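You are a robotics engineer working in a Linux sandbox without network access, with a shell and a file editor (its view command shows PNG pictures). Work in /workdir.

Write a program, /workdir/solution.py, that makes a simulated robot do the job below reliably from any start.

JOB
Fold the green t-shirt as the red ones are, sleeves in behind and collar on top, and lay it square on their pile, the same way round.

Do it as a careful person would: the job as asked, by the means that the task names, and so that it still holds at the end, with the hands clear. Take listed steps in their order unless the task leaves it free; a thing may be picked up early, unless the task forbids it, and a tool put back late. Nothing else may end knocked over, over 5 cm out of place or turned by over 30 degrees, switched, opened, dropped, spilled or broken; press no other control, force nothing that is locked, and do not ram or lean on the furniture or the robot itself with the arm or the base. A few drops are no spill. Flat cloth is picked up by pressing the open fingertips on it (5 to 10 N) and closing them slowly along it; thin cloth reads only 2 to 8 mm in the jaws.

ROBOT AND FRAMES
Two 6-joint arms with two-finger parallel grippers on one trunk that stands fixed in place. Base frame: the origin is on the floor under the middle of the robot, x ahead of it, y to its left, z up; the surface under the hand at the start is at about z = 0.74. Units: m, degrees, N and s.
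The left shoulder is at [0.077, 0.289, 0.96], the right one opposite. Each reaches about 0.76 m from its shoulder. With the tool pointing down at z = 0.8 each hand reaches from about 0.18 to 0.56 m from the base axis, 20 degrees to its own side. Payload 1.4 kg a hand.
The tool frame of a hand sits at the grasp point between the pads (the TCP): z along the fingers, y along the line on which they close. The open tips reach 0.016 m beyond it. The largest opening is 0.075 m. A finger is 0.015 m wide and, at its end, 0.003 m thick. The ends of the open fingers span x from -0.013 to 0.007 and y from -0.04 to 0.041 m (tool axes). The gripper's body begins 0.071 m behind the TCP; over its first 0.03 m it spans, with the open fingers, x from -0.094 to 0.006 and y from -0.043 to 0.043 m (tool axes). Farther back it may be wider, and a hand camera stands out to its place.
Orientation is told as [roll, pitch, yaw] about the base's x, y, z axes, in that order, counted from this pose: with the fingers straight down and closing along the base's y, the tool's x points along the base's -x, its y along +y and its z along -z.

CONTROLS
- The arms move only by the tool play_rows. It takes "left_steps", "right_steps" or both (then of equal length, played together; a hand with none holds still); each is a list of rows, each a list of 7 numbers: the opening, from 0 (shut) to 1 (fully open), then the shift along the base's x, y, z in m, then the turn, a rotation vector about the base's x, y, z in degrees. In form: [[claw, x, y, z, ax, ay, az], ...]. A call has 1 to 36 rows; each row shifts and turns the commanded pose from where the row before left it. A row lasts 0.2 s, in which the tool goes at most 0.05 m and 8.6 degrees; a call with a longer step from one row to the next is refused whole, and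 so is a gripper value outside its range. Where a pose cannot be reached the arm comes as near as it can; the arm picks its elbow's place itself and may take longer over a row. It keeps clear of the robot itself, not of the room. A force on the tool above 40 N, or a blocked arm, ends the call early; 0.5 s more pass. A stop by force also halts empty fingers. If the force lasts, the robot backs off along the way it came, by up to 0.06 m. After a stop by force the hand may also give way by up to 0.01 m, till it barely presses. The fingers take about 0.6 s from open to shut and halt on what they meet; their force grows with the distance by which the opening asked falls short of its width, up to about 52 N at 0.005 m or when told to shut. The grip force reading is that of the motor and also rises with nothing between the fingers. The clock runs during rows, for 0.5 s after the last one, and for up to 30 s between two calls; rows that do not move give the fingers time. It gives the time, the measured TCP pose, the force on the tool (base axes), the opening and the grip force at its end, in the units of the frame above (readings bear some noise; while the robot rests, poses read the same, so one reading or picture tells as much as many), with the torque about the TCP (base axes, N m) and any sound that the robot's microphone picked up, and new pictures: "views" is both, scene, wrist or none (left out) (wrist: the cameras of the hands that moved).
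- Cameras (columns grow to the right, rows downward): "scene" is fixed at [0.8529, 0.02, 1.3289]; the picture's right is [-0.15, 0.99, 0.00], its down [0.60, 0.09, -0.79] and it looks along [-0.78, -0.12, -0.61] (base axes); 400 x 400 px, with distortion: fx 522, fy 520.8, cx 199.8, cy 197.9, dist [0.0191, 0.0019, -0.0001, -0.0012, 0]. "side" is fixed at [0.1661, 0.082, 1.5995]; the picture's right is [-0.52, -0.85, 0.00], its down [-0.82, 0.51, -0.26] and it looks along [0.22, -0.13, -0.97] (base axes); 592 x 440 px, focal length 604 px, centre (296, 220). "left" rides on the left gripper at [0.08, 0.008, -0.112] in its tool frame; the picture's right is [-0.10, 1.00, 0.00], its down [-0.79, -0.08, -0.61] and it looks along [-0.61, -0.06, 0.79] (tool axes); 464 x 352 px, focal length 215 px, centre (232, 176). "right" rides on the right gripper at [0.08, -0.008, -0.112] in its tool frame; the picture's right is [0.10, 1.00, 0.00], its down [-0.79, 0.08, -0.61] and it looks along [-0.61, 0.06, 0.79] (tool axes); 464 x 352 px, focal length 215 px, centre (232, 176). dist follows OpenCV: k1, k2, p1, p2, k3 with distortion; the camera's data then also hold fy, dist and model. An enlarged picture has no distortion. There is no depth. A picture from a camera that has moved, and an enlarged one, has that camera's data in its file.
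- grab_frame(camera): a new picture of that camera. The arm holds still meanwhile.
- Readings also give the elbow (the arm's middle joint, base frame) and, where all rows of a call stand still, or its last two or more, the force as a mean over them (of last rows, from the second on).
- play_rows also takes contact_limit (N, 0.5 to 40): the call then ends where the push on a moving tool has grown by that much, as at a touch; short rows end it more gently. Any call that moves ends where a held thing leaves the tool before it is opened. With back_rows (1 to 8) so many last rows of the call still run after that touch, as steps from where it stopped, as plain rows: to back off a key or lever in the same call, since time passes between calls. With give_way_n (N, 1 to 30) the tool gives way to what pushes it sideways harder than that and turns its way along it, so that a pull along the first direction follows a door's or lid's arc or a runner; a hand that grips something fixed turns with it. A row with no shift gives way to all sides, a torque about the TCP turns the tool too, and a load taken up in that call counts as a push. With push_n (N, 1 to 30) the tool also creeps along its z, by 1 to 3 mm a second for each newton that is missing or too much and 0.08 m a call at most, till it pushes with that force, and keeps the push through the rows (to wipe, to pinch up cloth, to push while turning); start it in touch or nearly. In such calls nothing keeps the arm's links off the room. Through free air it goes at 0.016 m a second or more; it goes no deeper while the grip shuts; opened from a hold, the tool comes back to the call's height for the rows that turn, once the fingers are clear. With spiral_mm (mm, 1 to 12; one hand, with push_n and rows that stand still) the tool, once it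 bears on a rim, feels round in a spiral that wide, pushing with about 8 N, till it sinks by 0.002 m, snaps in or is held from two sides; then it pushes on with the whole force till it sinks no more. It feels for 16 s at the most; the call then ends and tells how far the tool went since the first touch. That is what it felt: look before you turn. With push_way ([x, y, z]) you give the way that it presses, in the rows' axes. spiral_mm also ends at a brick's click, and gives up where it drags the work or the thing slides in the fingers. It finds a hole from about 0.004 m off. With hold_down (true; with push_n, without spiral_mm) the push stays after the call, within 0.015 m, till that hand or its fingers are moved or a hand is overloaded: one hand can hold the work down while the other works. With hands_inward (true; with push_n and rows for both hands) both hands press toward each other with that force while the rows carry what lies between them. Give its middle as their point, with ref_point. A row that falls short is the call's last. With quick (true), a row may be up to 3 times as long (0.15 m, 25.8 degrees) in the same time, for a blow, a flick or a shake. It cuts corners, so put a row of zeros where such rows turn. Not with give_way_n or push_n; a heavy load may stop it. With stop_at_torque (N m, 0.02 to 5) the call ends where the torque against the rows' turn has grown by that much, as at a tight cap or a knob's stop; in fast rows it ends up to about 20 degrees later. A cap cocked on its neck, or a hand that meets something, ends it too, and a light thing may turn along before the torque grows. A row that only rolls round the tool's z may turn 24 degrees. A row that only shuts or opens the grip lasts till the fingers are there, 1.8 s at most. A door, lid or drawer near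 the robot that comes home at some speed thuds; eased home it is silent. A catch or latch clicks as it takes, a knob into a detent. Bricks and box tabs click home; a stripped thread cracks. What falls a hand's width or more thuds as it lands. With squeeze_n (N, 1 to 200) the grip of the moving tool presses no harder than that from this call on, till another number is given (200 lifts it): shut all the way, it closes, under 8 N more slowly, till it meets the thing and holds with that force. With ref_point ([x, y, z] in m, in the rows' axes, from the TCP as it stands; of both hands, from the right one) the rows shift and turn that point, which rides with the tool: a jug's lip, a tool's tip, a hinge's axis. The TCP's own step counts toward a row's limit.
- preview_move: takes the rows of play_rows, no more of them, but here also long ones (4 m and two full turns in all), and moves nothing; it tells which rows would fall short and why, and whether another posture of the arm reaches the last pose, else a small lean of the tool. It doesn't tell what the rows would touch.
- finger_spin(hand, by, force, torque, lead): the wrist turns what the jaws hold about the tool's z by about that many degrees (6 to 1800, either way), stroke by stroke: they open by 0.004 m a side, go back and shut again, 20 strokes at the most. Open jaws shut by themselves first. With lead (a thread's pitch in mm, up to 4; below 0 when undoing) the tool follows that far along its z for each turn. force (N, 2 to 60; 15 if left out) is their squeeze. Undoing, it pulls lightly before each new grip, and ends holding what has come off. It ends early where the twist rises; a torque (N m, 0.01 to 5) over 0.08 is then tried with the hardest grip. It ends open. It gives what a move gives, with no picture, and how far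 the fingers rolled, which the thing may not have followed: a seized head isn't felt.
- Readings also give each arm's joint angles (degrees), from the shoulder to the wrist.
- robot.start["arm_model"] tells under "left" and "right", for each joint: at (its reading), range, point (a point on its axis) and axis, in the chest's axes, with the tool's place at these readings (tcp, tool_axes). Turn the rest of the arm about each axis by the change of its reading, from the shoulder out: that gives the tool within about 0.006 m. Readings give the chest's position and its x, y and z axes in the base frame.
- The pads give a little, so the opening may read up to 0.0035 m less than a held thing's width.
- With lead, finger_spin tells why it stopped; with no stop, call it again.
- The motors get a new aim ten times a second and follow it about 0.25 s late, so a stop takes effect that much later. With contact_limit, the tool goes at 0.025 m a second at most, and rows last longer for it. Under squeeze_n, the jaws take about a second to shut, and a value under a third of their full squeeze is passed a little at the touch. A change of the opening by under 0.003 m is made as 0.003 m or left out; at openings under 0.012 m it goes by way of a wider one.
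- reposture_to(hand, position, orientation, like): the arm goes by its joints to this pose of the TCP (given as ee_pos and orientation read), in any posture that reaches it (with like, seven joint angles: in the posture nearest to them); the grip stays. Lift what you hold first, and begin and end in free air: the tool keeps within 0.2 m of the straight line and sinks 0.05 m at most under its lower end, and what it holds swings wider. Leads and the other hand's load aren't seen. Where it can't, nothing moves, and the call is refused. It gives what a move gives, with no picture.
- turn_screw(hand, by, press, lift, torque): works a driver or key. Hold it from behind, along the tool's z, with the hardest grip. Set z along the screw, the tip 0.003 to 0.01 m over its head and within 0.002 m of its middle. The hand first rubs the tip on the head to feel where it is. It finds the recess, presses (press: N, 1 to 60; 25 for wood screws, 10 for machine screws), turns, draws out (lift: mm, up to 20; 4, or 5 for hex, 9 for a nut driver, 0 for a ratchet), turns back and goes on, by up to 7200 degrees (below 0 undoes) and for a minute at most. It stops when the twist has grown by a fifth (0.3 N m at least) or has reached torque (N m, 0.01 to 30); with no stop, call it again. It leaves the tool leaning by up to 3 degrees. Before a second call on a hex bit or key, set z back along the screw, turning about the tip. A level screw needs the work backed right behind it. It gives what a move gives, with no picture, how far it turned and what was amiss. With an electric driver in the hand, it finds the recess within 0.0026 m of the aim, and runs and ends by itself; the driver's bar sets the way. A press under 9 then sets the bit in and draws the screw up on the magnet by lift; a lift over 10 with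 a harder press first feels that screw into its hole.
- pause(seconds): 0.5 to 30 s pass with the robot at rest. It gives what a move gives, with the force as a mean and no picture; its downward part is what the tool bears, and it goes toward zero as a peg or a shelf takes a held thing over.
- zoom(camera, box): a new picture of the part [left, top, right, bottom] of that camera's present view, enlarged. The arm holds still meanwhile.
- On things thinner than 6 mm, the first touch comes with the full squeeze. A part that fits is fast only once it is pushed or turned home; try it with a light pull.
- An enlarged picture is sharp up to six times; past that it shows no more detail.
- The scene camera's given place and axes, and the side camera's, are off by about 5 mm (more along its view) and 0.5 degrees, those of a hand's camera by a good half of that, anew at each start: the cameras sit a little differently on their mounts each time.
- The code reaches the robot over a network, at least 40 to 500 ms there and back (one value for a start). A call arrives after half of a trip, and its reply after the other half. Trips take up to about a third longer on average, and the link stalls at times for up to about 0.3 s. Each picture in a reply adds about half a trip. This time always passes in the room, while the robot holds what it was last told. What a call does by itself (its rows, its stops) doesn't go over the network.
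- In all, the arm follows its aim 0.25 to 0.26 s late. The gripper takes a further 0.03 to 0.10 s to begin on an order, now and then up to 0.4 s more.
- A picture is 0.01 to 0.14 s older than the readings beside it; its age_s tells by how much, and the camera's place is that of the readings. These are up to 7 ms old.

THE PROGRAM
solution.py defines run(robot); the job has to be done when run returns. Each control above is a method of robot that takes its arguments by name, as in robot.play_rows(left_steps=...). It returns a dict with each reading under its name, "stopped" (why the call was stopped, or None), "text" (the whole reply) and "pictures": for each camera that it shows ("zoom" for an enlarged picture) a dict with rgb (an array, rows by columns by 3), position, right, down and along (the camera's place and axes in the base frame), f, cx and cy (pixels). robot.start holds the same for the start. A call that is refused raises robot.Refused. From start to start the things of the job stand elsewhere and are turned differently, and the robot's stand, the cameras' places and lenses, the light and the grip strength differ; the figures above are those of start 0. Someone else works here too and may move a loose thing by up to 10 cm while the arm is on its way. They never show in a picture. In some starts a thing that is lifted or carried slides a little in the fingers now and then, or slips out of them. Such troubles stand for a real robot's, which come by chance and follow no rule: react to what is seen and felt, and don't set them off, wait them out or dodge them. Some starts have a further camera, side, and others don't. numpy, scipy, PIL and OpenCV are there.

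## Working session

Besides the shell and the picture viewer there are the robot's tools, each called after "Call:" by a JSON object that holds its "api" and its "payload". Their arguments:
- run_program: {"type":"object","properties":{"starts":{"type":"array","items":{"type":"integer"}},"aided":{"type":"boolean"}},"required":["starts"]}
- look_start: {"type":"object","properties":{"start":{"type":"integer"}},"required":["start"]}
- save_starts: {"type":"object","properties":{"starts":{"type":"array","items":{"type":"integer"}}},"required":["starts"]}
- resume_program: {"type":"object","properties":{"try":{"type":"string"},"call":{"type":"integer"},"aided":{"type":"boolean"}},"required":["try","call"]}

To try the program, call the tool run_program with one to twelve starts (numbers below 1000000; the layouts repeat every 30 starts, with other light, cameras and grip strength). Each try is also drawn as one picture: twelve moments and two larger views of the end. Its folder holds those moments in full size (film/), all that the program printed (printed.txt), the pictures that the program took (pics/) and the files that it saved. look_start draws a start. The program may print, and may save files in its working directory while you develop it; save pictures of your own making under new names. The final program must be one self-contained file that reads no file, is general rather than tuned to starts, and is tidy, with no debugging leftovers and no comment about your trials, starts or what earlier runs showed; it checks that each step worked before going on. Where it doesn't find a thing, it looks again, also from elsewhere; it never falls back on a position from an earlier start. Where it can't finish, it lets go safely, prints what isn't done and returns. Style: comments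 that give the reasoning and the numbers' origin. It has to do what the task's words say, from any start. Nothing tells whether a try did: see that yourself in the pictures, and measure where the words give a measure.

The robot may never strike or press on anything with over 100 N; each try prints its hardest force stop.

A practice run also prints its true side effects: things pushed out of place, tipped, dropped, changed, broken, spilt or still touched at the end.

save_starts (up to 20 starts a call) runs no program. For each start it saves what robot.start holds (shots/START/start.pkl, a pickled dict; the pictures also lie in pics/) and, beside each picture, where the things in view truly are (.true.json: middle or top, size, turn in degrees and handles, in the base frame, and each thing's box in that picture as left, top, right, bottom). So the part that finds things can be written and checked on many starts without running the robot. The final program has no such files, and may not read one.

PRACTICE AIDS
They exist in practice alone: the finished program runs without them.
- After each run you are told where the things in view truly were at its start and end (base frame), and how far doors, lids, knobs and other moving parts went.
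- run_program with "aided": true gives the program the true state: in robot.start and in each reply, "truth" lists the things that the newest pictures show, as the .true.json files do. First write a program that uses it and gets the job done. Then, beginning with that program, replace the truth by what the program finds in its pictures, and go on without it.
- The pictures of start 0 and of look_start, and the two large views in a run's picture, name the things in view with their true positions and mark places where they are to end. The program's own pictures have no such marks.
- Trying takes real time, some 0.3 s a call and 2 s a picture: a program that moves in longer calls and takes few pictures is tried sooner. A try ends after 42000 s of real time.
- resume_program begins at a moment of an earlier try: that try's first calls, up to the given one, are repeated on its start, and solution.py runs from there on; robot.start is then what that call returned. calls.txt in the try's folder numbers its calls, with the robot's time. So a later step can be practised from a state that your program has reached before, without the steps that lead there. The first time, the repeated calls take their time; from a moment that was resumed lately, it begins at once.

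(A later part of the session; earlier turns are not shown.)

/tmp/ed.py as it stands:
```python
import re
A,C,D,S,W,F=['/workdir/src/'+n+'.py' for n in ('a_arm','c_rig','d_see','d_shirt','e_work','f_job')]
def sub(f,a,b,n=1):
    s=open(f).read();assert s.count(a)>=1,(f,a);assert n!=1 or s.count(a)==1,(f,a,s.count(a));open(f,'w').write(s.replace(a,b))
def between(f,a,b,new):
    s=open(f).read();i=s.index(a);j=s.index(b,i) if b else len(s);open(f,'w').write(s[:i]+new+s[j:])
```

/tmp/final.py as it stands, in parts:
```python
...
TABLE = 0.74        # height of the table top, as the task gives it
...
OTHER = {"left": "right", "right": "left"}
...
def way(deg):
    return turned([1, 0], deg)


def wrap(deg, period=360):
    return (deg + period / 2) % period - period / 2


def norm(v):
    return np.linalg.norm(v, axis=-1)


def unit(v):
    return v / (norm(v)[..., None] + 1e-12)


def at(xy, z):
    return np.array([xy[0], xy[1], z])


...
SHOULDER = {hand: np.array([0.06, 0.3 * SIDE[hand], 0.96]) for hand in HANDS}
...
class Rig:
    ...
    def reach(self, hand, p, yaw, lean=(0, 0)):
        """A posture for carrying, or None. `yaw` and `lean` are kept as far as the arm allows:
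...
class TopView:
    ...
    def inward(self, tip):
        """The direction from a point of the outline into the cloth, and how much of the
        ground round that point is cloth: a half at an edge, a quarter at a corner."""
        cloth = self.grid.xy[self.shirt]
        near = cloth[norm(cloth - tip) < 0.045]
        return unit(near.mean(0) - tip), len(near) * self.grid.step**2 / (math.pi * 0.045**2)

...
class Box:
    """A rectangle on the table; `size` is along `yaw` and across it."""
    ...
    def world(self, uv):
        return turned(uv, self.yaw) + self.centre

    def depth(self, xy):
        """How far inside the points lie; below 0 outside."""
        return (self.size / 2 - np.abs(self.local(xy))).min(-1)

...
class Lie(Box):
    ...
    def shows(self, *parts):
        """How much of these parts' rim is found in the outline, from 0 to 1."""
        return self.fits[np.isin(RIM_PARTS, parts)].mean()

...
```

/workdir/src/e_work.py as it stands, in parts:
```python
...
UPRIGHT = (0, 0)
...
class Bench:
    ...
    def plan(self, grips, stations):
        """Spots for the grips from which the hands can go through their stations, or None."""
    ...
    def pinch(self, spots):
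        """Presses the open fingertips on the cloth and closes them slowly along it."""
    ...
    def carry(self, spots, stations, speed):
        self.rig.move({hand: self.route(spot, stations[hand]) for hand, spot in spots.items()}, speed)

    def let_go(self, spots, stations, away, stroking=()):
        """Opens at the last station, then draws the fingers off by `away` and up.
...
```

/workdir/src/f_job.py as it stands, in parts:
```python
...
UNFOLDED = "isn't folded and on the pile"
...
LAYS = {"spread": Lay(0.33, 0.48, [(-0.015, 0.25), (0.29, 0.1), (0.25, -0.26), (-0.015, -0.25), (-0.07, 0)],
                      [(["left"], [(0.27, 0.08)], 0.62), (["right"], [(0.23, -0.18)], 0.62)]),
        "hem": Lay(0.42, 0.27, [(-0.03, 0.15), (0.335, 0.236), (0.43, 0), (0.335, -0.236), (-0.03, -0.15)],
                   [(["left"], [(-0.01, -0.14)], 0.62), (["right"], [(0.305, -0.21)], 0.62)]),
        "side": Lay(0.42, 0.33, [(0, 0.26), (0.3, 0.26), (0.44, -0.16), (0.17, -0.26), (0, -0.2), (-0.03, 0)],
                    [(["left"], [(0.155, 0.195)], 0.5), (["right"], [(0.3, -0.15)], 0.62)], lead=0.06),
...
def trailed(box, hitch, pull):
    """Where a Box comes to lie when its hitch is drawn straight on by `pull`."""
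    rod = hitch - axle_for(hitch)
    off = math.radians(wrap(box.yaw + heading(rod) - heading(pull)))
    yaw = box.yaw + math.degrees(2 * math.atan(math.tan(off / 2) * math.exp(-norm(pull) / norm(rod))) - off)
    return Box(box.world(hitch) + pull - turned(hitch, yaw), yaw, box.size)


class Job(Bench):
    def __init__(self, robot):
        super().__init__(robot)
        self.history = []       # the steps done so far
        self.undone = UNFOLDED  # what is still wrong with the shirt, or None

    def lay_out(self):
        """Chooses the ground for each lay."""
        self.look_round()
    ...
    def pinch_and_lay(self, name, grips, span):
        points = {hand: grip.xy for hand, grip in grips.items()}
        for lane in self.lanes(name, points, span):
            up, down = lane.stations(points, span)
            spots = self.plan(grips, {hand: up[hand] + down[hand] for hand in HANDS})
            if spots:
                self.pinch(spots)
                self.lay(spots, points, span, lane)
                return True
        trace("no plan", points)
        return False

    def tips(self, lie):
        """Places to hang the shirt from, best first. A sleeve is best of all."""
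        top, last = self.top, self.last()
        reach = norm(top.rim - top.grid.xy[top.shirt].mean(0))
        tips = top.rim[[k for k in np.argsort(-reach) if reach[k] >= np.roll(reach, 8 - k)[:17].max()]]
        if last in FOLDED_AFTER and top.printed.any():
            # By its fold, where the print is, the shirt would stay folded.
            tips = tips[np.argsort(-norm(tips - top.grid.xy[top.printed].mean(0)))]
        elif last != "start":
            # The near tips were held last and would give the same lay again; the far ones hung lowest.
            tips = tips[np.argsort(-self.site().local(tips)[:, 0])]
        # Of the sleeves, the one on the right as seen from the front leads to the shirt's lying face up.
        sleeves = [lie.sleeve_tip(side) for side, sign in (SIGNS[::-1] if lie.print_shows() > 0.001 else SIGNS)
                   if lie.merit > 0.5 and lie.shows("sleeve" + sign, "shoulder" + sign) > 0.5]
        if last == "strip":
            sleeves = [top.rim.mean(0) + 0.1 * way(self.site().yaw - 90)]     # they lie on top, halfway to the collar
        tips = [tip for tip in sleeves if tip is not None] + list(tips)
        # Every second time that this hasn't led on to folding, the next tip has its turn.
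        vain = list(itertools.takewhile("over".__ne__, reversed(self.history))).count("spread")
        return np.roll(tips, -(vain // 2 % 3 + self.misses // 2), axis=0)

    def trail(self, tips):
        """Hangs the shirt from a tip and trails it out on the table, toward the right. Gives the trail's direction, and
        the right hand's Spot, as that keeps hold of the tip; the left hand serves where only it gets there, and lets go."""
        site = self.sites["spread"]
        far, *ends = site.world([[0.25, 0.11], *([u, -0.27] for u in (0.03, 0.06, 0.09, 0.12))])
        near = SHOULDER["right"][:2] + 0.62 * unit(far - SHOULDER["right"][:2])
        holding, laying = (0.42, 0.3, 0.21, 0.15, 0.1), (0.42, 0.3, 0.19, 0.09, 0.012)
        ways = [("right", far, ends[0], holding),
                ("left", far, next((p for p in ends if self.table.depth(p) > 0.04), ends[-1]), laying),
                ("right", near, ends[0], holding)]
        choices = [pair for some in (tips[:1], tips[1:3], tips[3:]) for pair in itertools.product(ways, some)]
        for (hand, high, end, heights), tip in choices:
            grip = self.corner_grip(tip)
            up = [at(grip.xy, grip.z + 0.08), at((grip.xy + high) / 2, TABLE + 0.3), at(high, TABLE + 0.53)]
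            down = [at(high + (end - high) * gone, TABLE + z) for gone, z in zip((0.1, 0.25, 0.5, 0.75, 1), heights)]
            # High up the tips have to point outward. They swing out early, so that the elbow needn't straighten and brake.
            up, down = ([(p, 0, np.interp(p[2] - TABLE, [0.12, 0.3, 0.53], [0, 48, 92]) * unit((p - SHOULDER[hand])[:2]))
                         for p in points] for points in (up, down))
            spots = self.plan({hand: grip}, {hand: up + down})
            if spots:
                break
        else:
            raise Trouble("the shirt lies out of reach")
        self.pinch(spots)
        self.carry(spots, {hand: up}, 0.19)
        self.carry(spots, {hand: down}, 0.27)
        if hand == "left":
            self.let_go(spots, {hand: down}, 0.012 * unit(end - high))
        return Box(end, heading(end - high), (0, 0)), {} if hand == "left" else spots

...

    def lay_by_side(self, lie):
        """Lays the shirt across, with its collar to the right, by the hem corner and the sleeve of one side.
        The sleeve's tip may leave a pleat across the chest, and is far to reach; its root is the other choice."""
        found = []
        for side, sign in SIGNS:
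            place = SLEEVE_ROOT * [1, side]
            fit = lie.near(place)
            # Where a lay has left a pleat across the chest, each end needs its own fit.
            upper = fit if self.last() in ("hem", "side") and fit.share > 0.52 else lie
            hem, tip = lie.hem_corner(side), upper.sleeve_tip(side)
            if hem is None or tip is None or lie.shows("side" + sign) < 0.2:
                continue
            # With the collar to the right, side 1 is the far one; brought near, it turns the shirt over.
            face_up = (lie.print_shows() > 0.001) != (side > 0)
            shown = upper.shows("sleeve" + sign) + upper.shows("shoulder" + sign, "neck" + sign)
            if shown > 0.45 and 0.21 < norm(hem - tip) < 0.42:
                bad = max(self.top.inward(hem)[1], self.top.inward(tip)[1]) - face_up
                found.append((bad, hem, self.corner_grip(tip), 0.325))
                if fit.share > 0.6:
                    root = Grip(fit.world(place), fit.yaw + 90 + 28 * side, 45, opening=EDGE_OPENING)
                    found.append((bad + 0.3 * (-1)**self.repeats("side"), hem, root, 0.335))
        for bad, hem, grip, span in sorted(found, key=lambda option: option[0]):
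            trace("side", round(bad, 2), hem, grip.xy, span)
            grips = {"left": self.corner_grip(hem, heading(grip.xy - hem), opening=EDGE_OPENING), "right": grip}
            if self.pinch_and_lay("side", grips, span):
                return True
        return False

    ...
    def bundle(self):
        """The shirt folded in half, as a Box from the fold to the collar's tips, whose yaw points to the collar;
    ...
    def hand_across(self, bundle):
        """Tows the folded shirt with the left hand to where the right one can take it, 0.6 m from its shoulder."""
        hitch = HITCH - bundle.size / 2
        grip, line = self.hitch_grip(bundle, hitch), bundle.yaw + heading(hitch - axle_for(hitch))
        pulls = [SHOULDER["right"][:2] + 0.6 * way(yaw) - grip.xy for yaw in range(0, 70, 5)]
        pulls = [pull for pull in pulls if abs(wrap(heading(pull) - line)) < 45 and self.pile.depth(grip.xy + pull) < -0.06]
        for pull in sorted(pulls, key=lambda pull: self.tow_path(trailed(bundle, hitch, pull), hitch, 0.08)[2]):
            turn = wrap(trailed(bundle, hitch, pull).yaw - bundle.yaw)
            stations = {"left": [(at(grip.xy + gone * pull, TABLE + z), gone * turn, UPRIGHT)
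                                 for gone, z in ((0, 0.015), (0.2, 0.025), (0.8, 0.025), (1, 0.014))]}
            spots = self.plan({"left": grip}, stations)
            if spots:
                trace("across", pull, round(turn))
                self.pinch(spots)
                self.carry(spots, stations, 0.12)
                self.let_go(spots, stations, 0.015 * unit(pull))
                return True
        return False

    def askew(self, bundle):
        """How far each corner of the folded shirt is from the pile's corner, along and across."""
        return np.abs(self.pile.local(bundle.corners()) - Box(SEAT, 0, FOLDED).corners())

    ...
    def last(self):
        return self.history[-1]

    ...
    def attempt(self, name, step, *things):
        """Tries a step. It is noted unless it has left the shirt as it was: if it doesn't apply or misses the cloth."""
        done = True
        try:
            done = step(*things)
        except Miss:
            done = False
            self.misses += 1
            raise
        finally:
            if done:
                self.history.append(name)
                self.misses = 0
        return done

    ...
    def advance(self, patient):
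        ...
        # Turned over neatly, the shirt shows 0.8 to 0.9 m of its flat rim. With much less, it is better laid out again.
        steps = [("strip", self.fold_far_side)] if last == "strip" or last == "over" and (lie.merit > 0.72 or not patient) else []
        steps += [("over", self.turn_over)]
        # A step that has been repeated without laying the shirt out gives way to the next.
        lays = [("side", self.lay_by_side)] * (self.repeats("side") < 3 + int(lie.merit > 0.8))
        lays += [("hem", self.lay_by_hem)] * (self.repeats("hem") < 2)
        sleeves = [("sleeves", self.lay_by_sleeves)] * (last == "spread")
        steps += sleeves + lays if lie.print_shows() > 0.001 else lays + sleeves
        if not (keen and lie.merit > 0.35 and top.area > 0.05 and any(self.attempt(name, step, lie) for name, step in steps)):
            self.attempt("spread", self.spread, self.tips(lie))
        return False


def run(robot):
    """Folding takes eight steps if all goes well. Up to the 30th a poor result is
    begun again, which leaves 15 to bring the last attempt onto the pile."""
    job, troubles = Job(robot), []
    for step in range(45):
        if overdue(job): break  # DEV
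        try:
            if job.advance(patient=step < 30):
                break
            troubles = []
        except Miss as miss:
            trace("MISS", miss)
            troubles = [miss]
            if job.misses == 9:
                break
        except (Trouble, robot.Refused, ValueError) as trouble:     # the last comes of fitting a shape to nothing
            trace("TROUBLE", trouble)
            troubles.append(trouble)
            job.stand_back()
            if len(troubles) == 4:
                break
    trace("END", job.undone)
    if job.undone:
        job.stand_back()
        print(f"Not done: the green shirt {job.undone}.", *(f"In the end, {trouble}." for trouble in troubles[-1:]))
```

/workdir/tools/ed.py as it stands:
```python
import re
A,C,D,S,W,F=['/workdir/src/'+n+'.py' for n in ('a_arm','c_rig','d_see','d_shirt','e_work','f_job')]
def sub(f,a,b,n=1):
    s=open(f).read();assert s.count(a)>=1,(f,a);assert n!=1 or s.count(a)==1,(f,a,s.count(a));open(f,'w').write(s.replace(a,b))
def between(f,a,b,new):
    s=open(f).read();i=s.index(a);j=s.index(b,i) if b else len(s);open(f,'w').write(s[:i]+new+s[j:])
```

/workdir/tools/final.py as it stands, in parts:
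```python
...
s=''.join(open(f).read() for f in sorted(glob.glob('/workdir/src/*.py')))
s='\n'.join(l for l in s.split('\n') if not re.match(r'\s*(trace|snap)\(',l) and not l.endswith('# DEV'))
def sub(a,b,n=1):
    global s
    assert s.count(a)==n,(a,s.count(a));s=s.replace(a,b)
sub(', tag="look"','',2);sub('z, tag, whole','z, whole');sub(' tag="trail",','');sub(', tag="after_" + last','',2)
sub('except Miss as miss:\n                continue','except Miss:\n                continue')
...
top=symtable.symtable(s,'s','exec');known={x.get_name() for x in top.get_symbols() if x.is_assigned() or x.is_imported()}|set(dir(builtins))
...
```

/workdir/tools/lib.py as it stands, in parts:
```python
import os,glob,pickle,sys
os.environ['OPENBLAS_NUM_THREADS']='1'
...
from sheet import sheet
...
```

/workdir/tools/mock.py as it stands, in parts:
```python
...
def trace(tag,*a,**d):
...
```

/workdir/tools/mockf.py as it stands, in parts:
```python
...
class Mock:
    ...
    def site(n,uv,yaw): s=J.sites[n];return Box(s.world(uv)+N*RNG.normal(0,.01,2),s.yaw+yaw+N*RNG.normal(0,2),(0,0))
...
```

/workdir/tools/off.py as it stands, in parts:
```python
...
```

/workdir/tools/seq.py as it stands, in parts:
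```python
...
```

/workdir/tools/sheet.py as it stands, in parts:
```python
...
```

View /workdir/v/c.png

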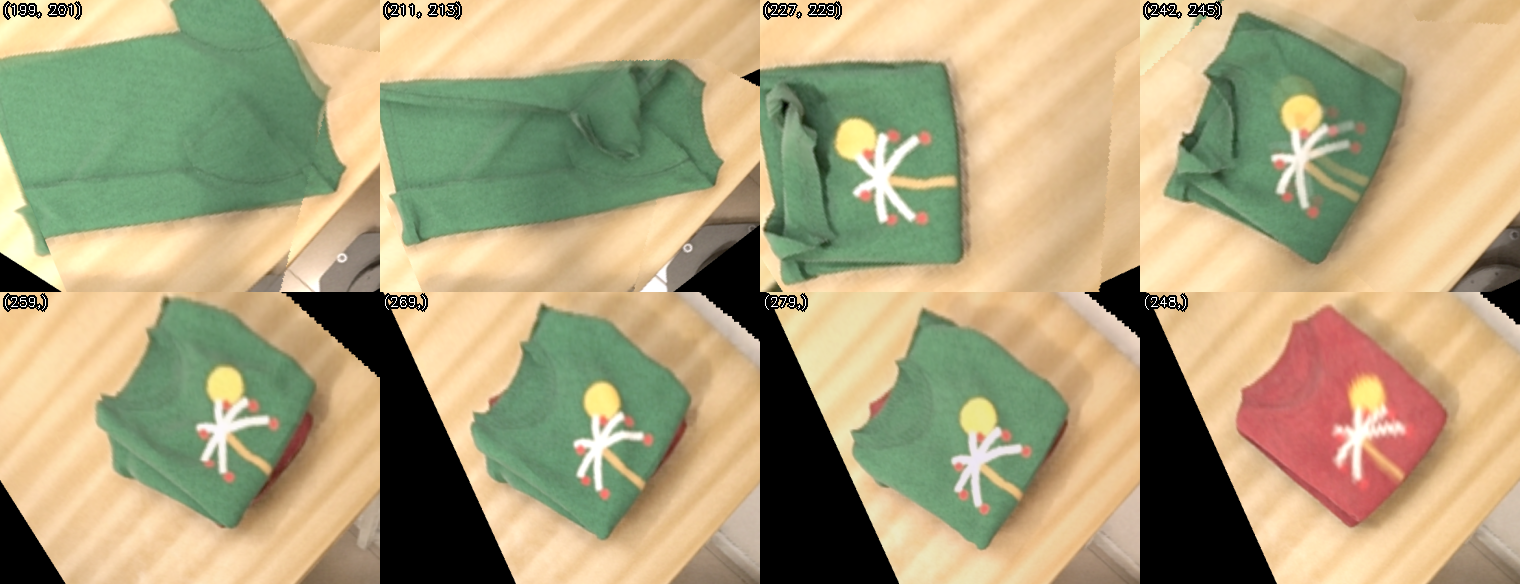

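```bash
cd /workdir; python3 tools/seq.py 030 | cut -c1-260; cat > /tmp/t80.py <<'E'
exec(open('/workdir/tools/lib.py').read())
LAY={'0':((0.41,-0.431),0),'9':((0.36,-0.48),0),'17':((0.46,-0.58),0),'14':((0.46,-0.68),0),'2':((0.51,-0.73),0),'27':((0.46,-0.73),0),'10':((0.126,-0.595),-45),'16':((0.725,-0.08),45),'25':((0.80,-0.15),45),'20':((0.731,0.41),90)}
for k,(c,yaw) in LAY.items():
    pile=Box(c,yaw,(.229,.189));table=Box(pile.world([.185,.35]),yaw,(.8,1.12));o=f'{k:3s}'
    for firm in (1,3,10):
        L=LAYS['spread'];L.firm=firm;s,short=L.site(table,pile)
        o+=f' | {s.centre} {s.yaw:4.0f} short {short:.3f} ends {table.depth(s.world([[-.015,.22],[-.015,-.22]]))}'
    print(o)
E
python3 /tmp/t80.py
```

```text
184 start@88 m0.3 spread@114 m0.57 hem@129 m1.26 side@144 m1.33 over@160 m0.89 strip@177 half@194 pile@215 nudge@229
186 start@88 m0.27 spread@115 m0.7 hem@130 m1.34 side@145 m1.25 over@161 m0.91 strip@178 half@195 pile@210
191 start@89 m0.28 spread@121 m0.73 hem@136 m1.33 side@151 m1.3 over@166 m0.86 strip@183 half@200 pile@216
193 start@88 m0.3 spread@120 m0.76 hem@135 m1.19 side@150 m0.91 over@166 m0.84 strip@183 half@200 pile@215
194 start@92 m0.27 spread@120 m0.31 MISS the cloth isn't where it was seen spread@128 m0.32 spread@156 m0.45 hem@171 m0.53 no plan no plan spread@199 m0.57 side@219 m0.84 side@235 m1.12 over@251 m0.92 strip@268 half@285 pile@302
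197 start@88 m0.29 spread@115 m0.67 hem@135 m1.14 side@150 m0.87 over@165 m0.89 strip@182 MISS the fingers missed the cloth strip@194 half@211 pile@233
199 start@88 m0.27 spread@120 m0.53 hem@135 m1.41 side@155 m1.3 over@171 m0.89 strip@188 half@205 pile@223
203 start@92 m0.27 spread@124 m0.75 hem@139 m1.03 side@153 m1.0 over@169 m0.86 strip@186 no plan no plan half@203 pile@218
207 start@95 m0.27 spread@123 m0.68 hem@138 m0.87 side@153 m1.32 over@168 m0.87 strip@193 no plan no plan MISS the fingers missed the cloth strip@205 no plan no plan no plan MISS the fingers missed the cloth strip@217 no plan no plan half@234 pile@252 nudge@27
212 start@92 m0.27 spread@118 m0.71 hem@133 m0.73 side@147 m0.91 over@161 m0.55 side@178 m0.71 over@194 m0.86 strip@214 no plan no plan no plan half@231 pile@249 nudge@258
226 start@88 m0.27 spread@126 m0.6 hem@147 m1.36 side@162 m1.06 over@178 m0.85 no plan no plan strip@192 strip@206 no plan no plan no plan half@223 no plan across@237 pile@252 nudge@261 m0.34 TROUBLE the shirt's other end can't be taken spread@288 m0.25 spread
242 start@92 m0.28 spread@118 m0.68 hem@137 m0.94 MISS the fingers missed the cloth hem@152 m0.96 side@166 m0.78 side@180 m0.86 MISS the fingers missed the cloth side@202 m0.91 over@217 m0.57 side@231 m0.82 MISS the cloth isn't where it was seen side@250 m0.78
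0   | [0.27 0.03]    0 short 0.000 ends [0.06 0.06] | [0.27 0.03]    0 short 0.000 ends [0.06 0.06] | [0.27 0.03]    0 short 0.000 ends [0.06 0.06]
9   | [0.27 0.  ]    0 short 0.000 ends [0.11 0.11] | [0.27 0.  ]    0 short 0.000 ends [0.11 0.11] | [0.27 0.  ]    0 short 0.000 ends [0.11 0.11]
17  | [0.318 0.   ]   -2 short 0.000 ends [0.066 0.051] | [0.318 0.   ]   -2 short 0.000 ends [0.066 0.051] | [0.318 0.   ]   -2 short 0.000 ends [0.066 0.051]
14  | [ 0.318 -0.02 ]    2 short 0.000 ends [0.031 0.066] | [ 0.318 -0.02 ]    2 short 0.000 ends [0.031 0.066] | [ 0.318 -0.02 ]    2 short 0.000 ends [0.031 0.066]
2   | [ 0.368 -0.07 ]    8 short 0.000 ends [0.028 0.089] | [ 0.368 -0.07 ]    8 short 0.000 ends [0.028 0.089] | [ 0.368 -0.07 ]    8 short 0.000 ends [0.028 0.089]
27  | [ 0.318 -0.07 ]    2 short 0.000 ends [0.031 0.066] | [ 0.318 -0.07 ]    2 short 0.000 ends [0.031 0.066] | [ 0.318 -0.07 ]    2 short 0.000 ends [0.031 0.066]
10  | [ 0.397 -0.26 ]   32 short 0.027 ends [-0.048  0.381] | [ 0.404 -0.29 ]   34 short 0.040 ends [-0.023  0.391] | [ 0.424 -0.32 ]   40 short 0.049 ends [0.011 0.351]
16  | [0.318 0.28 ]   -2 short 0.004 ends [0.207 0.011] | [0.318 0.28 ]   -2 short 0.006 ends [0.207 0.011] | [0.337 0.28 ]   -4 short 0.007 ends [0.225 0.019]
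25  | [0.397 0.24 ]  -10 short 0.003 ends [0.211 0.017] | [0.397 0.24 ]  -10 short 0.005 ends [0.211 0.017] | [0.392 0.25 ]  -10 short 0.007 ends [0.2  0.02]
20  | [0.278 0.34 ]    2 short 0.078 ends [ 0.364 -0.075] | [0.278 0.34 ]    2 short 0.091 ends [ 0.364 -0.075] | [0.278 0.34 ]    2 short 0.127 ends [ 0.364 -0.075]
```

```bash
cd /workdir; python3 - <<'E'
exec(open('/workdir/tools/ed.py').read())
sub(F,'''0.62), (["right"], [(0.23, -0.18)], 0.62)]),''','''0.62), (["right"], [(0.23, -0.18)], 0.62)], firm=10),''')
sub(F,'''        self.undone = UNFOLDED  # what is still wrong with the shirt, or None
''','''        self.undone = UNFOLDED  # what is still wrong with the shirt, or None
        self.unplanned = []     # the grips for which no way has been found since the last look
        self.fetches = 0        # how often the shirt has been drawn nearer since the last step
''')
sub(F,'''        trace("no plan", points)
        return False
''','''        trace("no plan", points)
        self.unplanned += [grips] * (name != "over")
        return False

    def drag(self, hand, grip, pull, turn=0):
        """Draws the cloth a little way over the table, if that hand can."""
        stations = {hand: [(at(grip.xy + gone * pull, TABLE + z), gone * turn, UPRIGHT)
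                           for gone, z in ((0, 0.015), (0.2, 0.025), (0.8, 0.025), (1, 0.014))]}
        spots = self.plan({hand: grip}, stations)
        if spots:
            trace("drag", hand, grip.xy, pull, round(turn))
            self.pinch(spots)
            self.carry(spots, stations, 0.12)
            self.let_go(spots, stations, 0.015 * unit(pull))
        return bool(spots)

    def fetch(self, grips):
        """Where one of two grips is too far for its hand, the other hand draws it to 0.6 m from that shoulder."""
        far = [hand for hand, grip in grips.items() if norm(grip.xy - SHOULDER[hand][:2]) > 0.635]
        if len(far) != 1:
            return False
        grip = grips[far[0]]
        # Cloth can't be pushed, so the pull has to lead away from the shirt's middle.
        outward = unit(grip.xy - self.top.grid.xy[self.top.shirt].mean(0))
        pulls = [SHOULDER[far[0]][:2] + 0.6 * way(yaw) - grip.xy for yaw in range(-90, 91, 2)]
        pulls = [pull for pull in pulls if norm(pull) < min(0.17, pull @ outward / 0.3)
                 and min(self.table.depth(grip.xy + pull), -self.pile.depth(grip.xy + pull)) > 0.05]
        return bool(pulls) and self.drag(OTHER[far[0]], grip, min(pulls, key=norm))
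''')
between(F,'''            turn = wrap(trailed(bundle, hitch, pull).yaw - bundle.yaw)
            stations = {"left"''','''    def askew(''','''            if self.drag("left", grip, pull, wrap(trailed(bundle, hitch, pull).yaw - bundle.yaw)):
                return True
        return False

''')
sub(F,'''        near = SHOULDER["right"][:2] + 0.62''','''        # What hangs lowest comes down near the high point, and has to stay within the left hand's reach.
        out = far - SHOULDER["left"][:2]
        far, *ends = np.array([far, *ends]) - unit(out) * max(0, norm(out) - 0.56)
        near = SHOULDER["right"][:2] + 0.62''')
sub(F,'''    def lay_by_side(self, lie):
        """Lays the shirt across, with its collar to the right, by the hem corner and the sleeve of one side.
        The sleeve's tip may leave a pleat across the chest, and is far to reach; its root is the other choice."""
''','''    def lay_by_side(self, lie, guessing=False):
        """Lays the shirt across, with its collar to the right, by the hem corner and the sleeve of one side.
        The sleeve's tip may leave a pleat across the chest, and is far to reach; its root is the other choice.
        When `guessing`, a sharp tip beyond a plain hem and side counts as the sleeve, even if that is rolled up."""
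''')
sub(F,'''            shown = upper.shows("sleeve" + sign) + upper.shows("shoulder" + sign, "neck" + sign)
            if shown > 0.45 and 0.21''','''            if self.last() == "side" and lie.merit > 0.8 and not face_up:
                continue
            if guessing:
                known = min(lie.shows("hem" + sign), lie.shows("side" + sign)) > 0.6 and self.top.inward(tip)[1] < 0.25
            else:
                known = upper.shows("sleeve" + sign) + upper.shows("shoulder" + sign, "neck" + sign) > 0.45
            if known and 0.21''')
sub(F,'''                self.history.append(name)
                self.misses = 0
''','''                self.history.append(name)
                self.misses = self.fetches = 0
''')
between(F,'''        if not (keen and lie.merit > 0.35''','''def run(robot)''','''        steps += [("side", lambda lie: self.lay_by_side(lie, guessing=True))] * (last in ("spread", "sleeves"))
        self.unplanned = []
        if keen and lie.merit > 0.35 and top.area > 0.05:
            if any(self.attempt(name, step, lie) for name, step in steps):
                return False
            self.fetches += 1
            if self.fetches < 3 and any(map(self.fetch, self.unplanned)):
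                return False
        self.attempt("spread", self.spread, self.tips(lie))
        return False


''')
E
cat tools/why.py | head -40; ls -d runs/02[789]_start* runs/030_start* | awk -F start '{l=$2%30; if(l==10||l==16||l==25) print $0, l}'
```

```text
# offline: why a plan fails.  J=job(folder); explain(J) patches J.plan/J.pinch
exec(open('/workdir/tools/off.py').read())
class Stop(Exception): pass
def stop(spots): raise Stop(spots)
def explain(J,quiet=False):
    J.misses=0;J.rig.block=J.pile,PILE_TOP;J.pinch=stop;plan=J.plan
    def why(grips,stations):
        r=plan(grips,stations)
        if r or quiet: return r
        out='   fail '
        ok={}
        for h,g in grips.items():
            sp=J.spots(h,g);out+=f'{h} {g.xy} depth {J.table.depth(g.xy):.3f} spots {len(sp)} '
            if sp:
                rt=J.route(sp[0],stations[h]);out+=''.join('X' if q is None else '.' for q in rt)+' '
                ok[h]=[(s,[s.above(HOVER),s.above(0),*J.route(s,stations[h])]) for s in sp[:14] if all(q is not None for q in J.route(s,stations[h]))]
        if len(ok)==2 and all(ok.values()):
            gs=[([gap({'left':a,'right':b}) for a,b in zip(ra,rb)],sa.yaw,sb.yaw,sa.tilt,sb.tilt) for (sa,ra),(sb,rb) in itertools.product(ok['left'],ok['right'])]
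            best=max(gs,key=lambda g:min(g[0]));out+=f'gaps {np.array(best[0])} {np.array(best[1:]).round()}'
        print(out)
    J.plan=why;return J
def tryit(f,*a):
    try: return f(*a)
    except Stop as e: return {h:(round(s.yaw),float(s.tilt),s.xy) for h,s in e.args[0].items()}
runs/027_start106 16
runs/027_start130 10
runs/027_start40 10
runs/027_start46 16
runs/027_start55 25
runs/027_start70 10
runs/027_start76 16
runs/027_start85 25
runs/028_start136 16
runs/028_start160 10
runs/028_start166 16
runs/028_start190 10
runs/029_start196 16
runs/029_start220 10
runs/029_start250 10
runs/030_start226 16
```

```bash
cd /workdir; ls; md5sum solution.py old/final_031.py; wc -l src/*; diff -r src old/src_031 | head -200
```

```text
data
exp
old
pics
runs
shots
solution.py
src
start0
tools
v
f721949626a837607a235fa29e8213b7  solution.py
f721949626a837607a235fa29e8213b7  old/final_031.py
   165 src/a_arm.py
   246 src/b_cal.py
   237 src/c_rig.py
   176 src/d_see.py
    97 src/d_shirt.py
   319 src/e_work.py
   814 src/f_job.py
  2054 total
diff -r src/f_job.py old/src_031/f_job.py
70c70
<                       [(["left"], [(0.27, 0.08)], 0.62), (["right"], [(0.23, -0.18)], 0.62)], firm=10),
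---
>                       [(["left"], [(0.27, 0.08)], 0.62), (["right"], [(0.23, -0.18)], 0.62)]),
161,162d160
<         self.unplanned = []     # the grips for which no way has been found since the last look
<         self.fetches = 0        # how often the shirt has been drawn nearer since the last step
229d226
<         self.unplanned += [grips] * (name != "over")
232,256d228
<     def drag(self, hand, grip, pull, turn=0):
<         """Draws the cloth a little way over the table, if that hand can."""
<         stations = {hand: [(at(grip.xy + gone * pull, TABLE + z), gone * turn, UPRIGHT)
<                            for gone, z in ((0, 0.015), (0.2, 0.025), (0.8, 0.025), (1, 0.014))]}
<         spots = self.plan({hand: grip}, stations)
<         if spots:
<             trace("drag", hand, grip.xy, pull, round(turn))
<             self.pinch(spots)
<             self.carry(spots, stations, 0.12)
<             self.let_go(spots, stations, 0.015 * unit(pull))
<         return bool(spots)
< 
<     def fetch(self, grips):
<         """Where one of two grips is too far for its hand, the other hand draws it to 0.6 m from that shoulder."""
<         far = [hand for hand, grip in grips.items() if norm(grip.xy - SHOULDER[hand][:2]) > 0.635]
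<         if len(far) != 1:
<             return False
<         grip = grips[far[0]]
<         # Cloth can't be pushed, so the pull has to lead away from the shirt's middle.
<         outward = unit(grip.xy - self.top.grid.xy[self.top.shirt].mean(0))
<         pulls = [SHOULDER[far[0]][:2] + 0.6 * way(yaw) - grip.xy for yaw in range(-90, 91, 2)]
<         pulls = [pull for pull in pulls if norm(pull) < min(0.17, pull @ outward / 0.3)
<                  and min(self.table.depth(grip.xy + pull), -self.pile.depth(grip.xy + pull)) > 0.05]
<         return bool(pulls) and self.drag(OTHER[far[0]], grip, min(pulls, key=norm))
< 
283,285d254
<         # What hangs lowest comes down near the high point, and has to stay within the left hand's reach.
<         out = far - SHOULDER["left"][:2]
<         far, *ends = np.array([far, *ends]) - unit(out) * max(0, norm(out) - 0.56)
349c318
<     def lay_by_side(self, lie, guessing=False):
---
>     def lay_by_side(self, lie):
351,352c320
<         The sleeve's tip may leave a pleat across the chest, and is far to reach; its root is the other choice.
<         When `guessing`, a sharp tip beyond a plain hem and side counts as the sleeve, even if that is rolled up."""
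---
>         The sleeve's tip may leave a pleat across the chest, and is far to reach; its root is the other choice."""
364,370c332,333
<             if self.last() == "side" and lie.merit > 0.8 and not face_up:
<                 continue
<             if guessing:
<                 known = min(lie.shows("hem" + sign), lie.shows("side" + sign)) > 0.6 and self.top.inward(tip)[1] < 0.25
<             else:
<                 known = upper.shows("sleeve" + sign) + upper.shows("shoulder" + sign, "neck" + sign) > 0.45
<             if known and 0.21 < norm(hem - tip) < 0.42:
---
>             shown = upper.shows("sleeve" + sign) + upper.shows("shoulder" + sign, "neck" + sign)
>             if shown > 0.45 and 0.21 < norm(hem - tip) < 0.42:
641c604,612
<             if self.drag("left", grip, pull, wrap(trailed(bundle, hitch, pull).yaw - bundle.yaw)):
---
>             turn = wrap(trailed(bundle, hitch, pull).yaw - bundle.yaw)
>             stations = {"left": [(at(grip.xy + gone * pull, TABLE + z), gone * turn, UPRIGHT)
>                                  for gone, z in ((0, 0.015), (0.2, 0.025), (0.8, 0.025), (1, 0.014))]}
>             spots = self.plan({"left": grip}, stations)
>             if spots:
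>                 trace("across", pull, round(turn))
>                 self.pinch(spots)
>                 self.carry(spots, stations, 0.12)
>                 self.let_go(spots, stations, 0.015 * unit(pull))
717c688
<                 self.misses = self.fetches = 0
---
>                 self.misses = 0
778,786c749,750
<         steps += [("side", lambda lie: self.lay_by_side(lie, guessing=True))] * (last in ("spread", "sleeves"))
<         self.unplanned = []
<         if keen and lie.merit > 0.35 and top.area > 0.05:
<             if any(self.attempt(name, step, lie) for name, step in steps):
<                 return False
<             self.fetches += 1
<             if self.fetches < 3 and any(map(self.fetch, self.unplanned)):
<                 return False
<         self.attempt("spread", self.spread, self.tips(lie))
---
>         if not (keen and lie.merit > 0.35 and top.area > 0.05 and any(self.attempt(name, step, lie) for name, step in steps)):
>             self.attempt("spread", self.spread, self.tips(lie))
```

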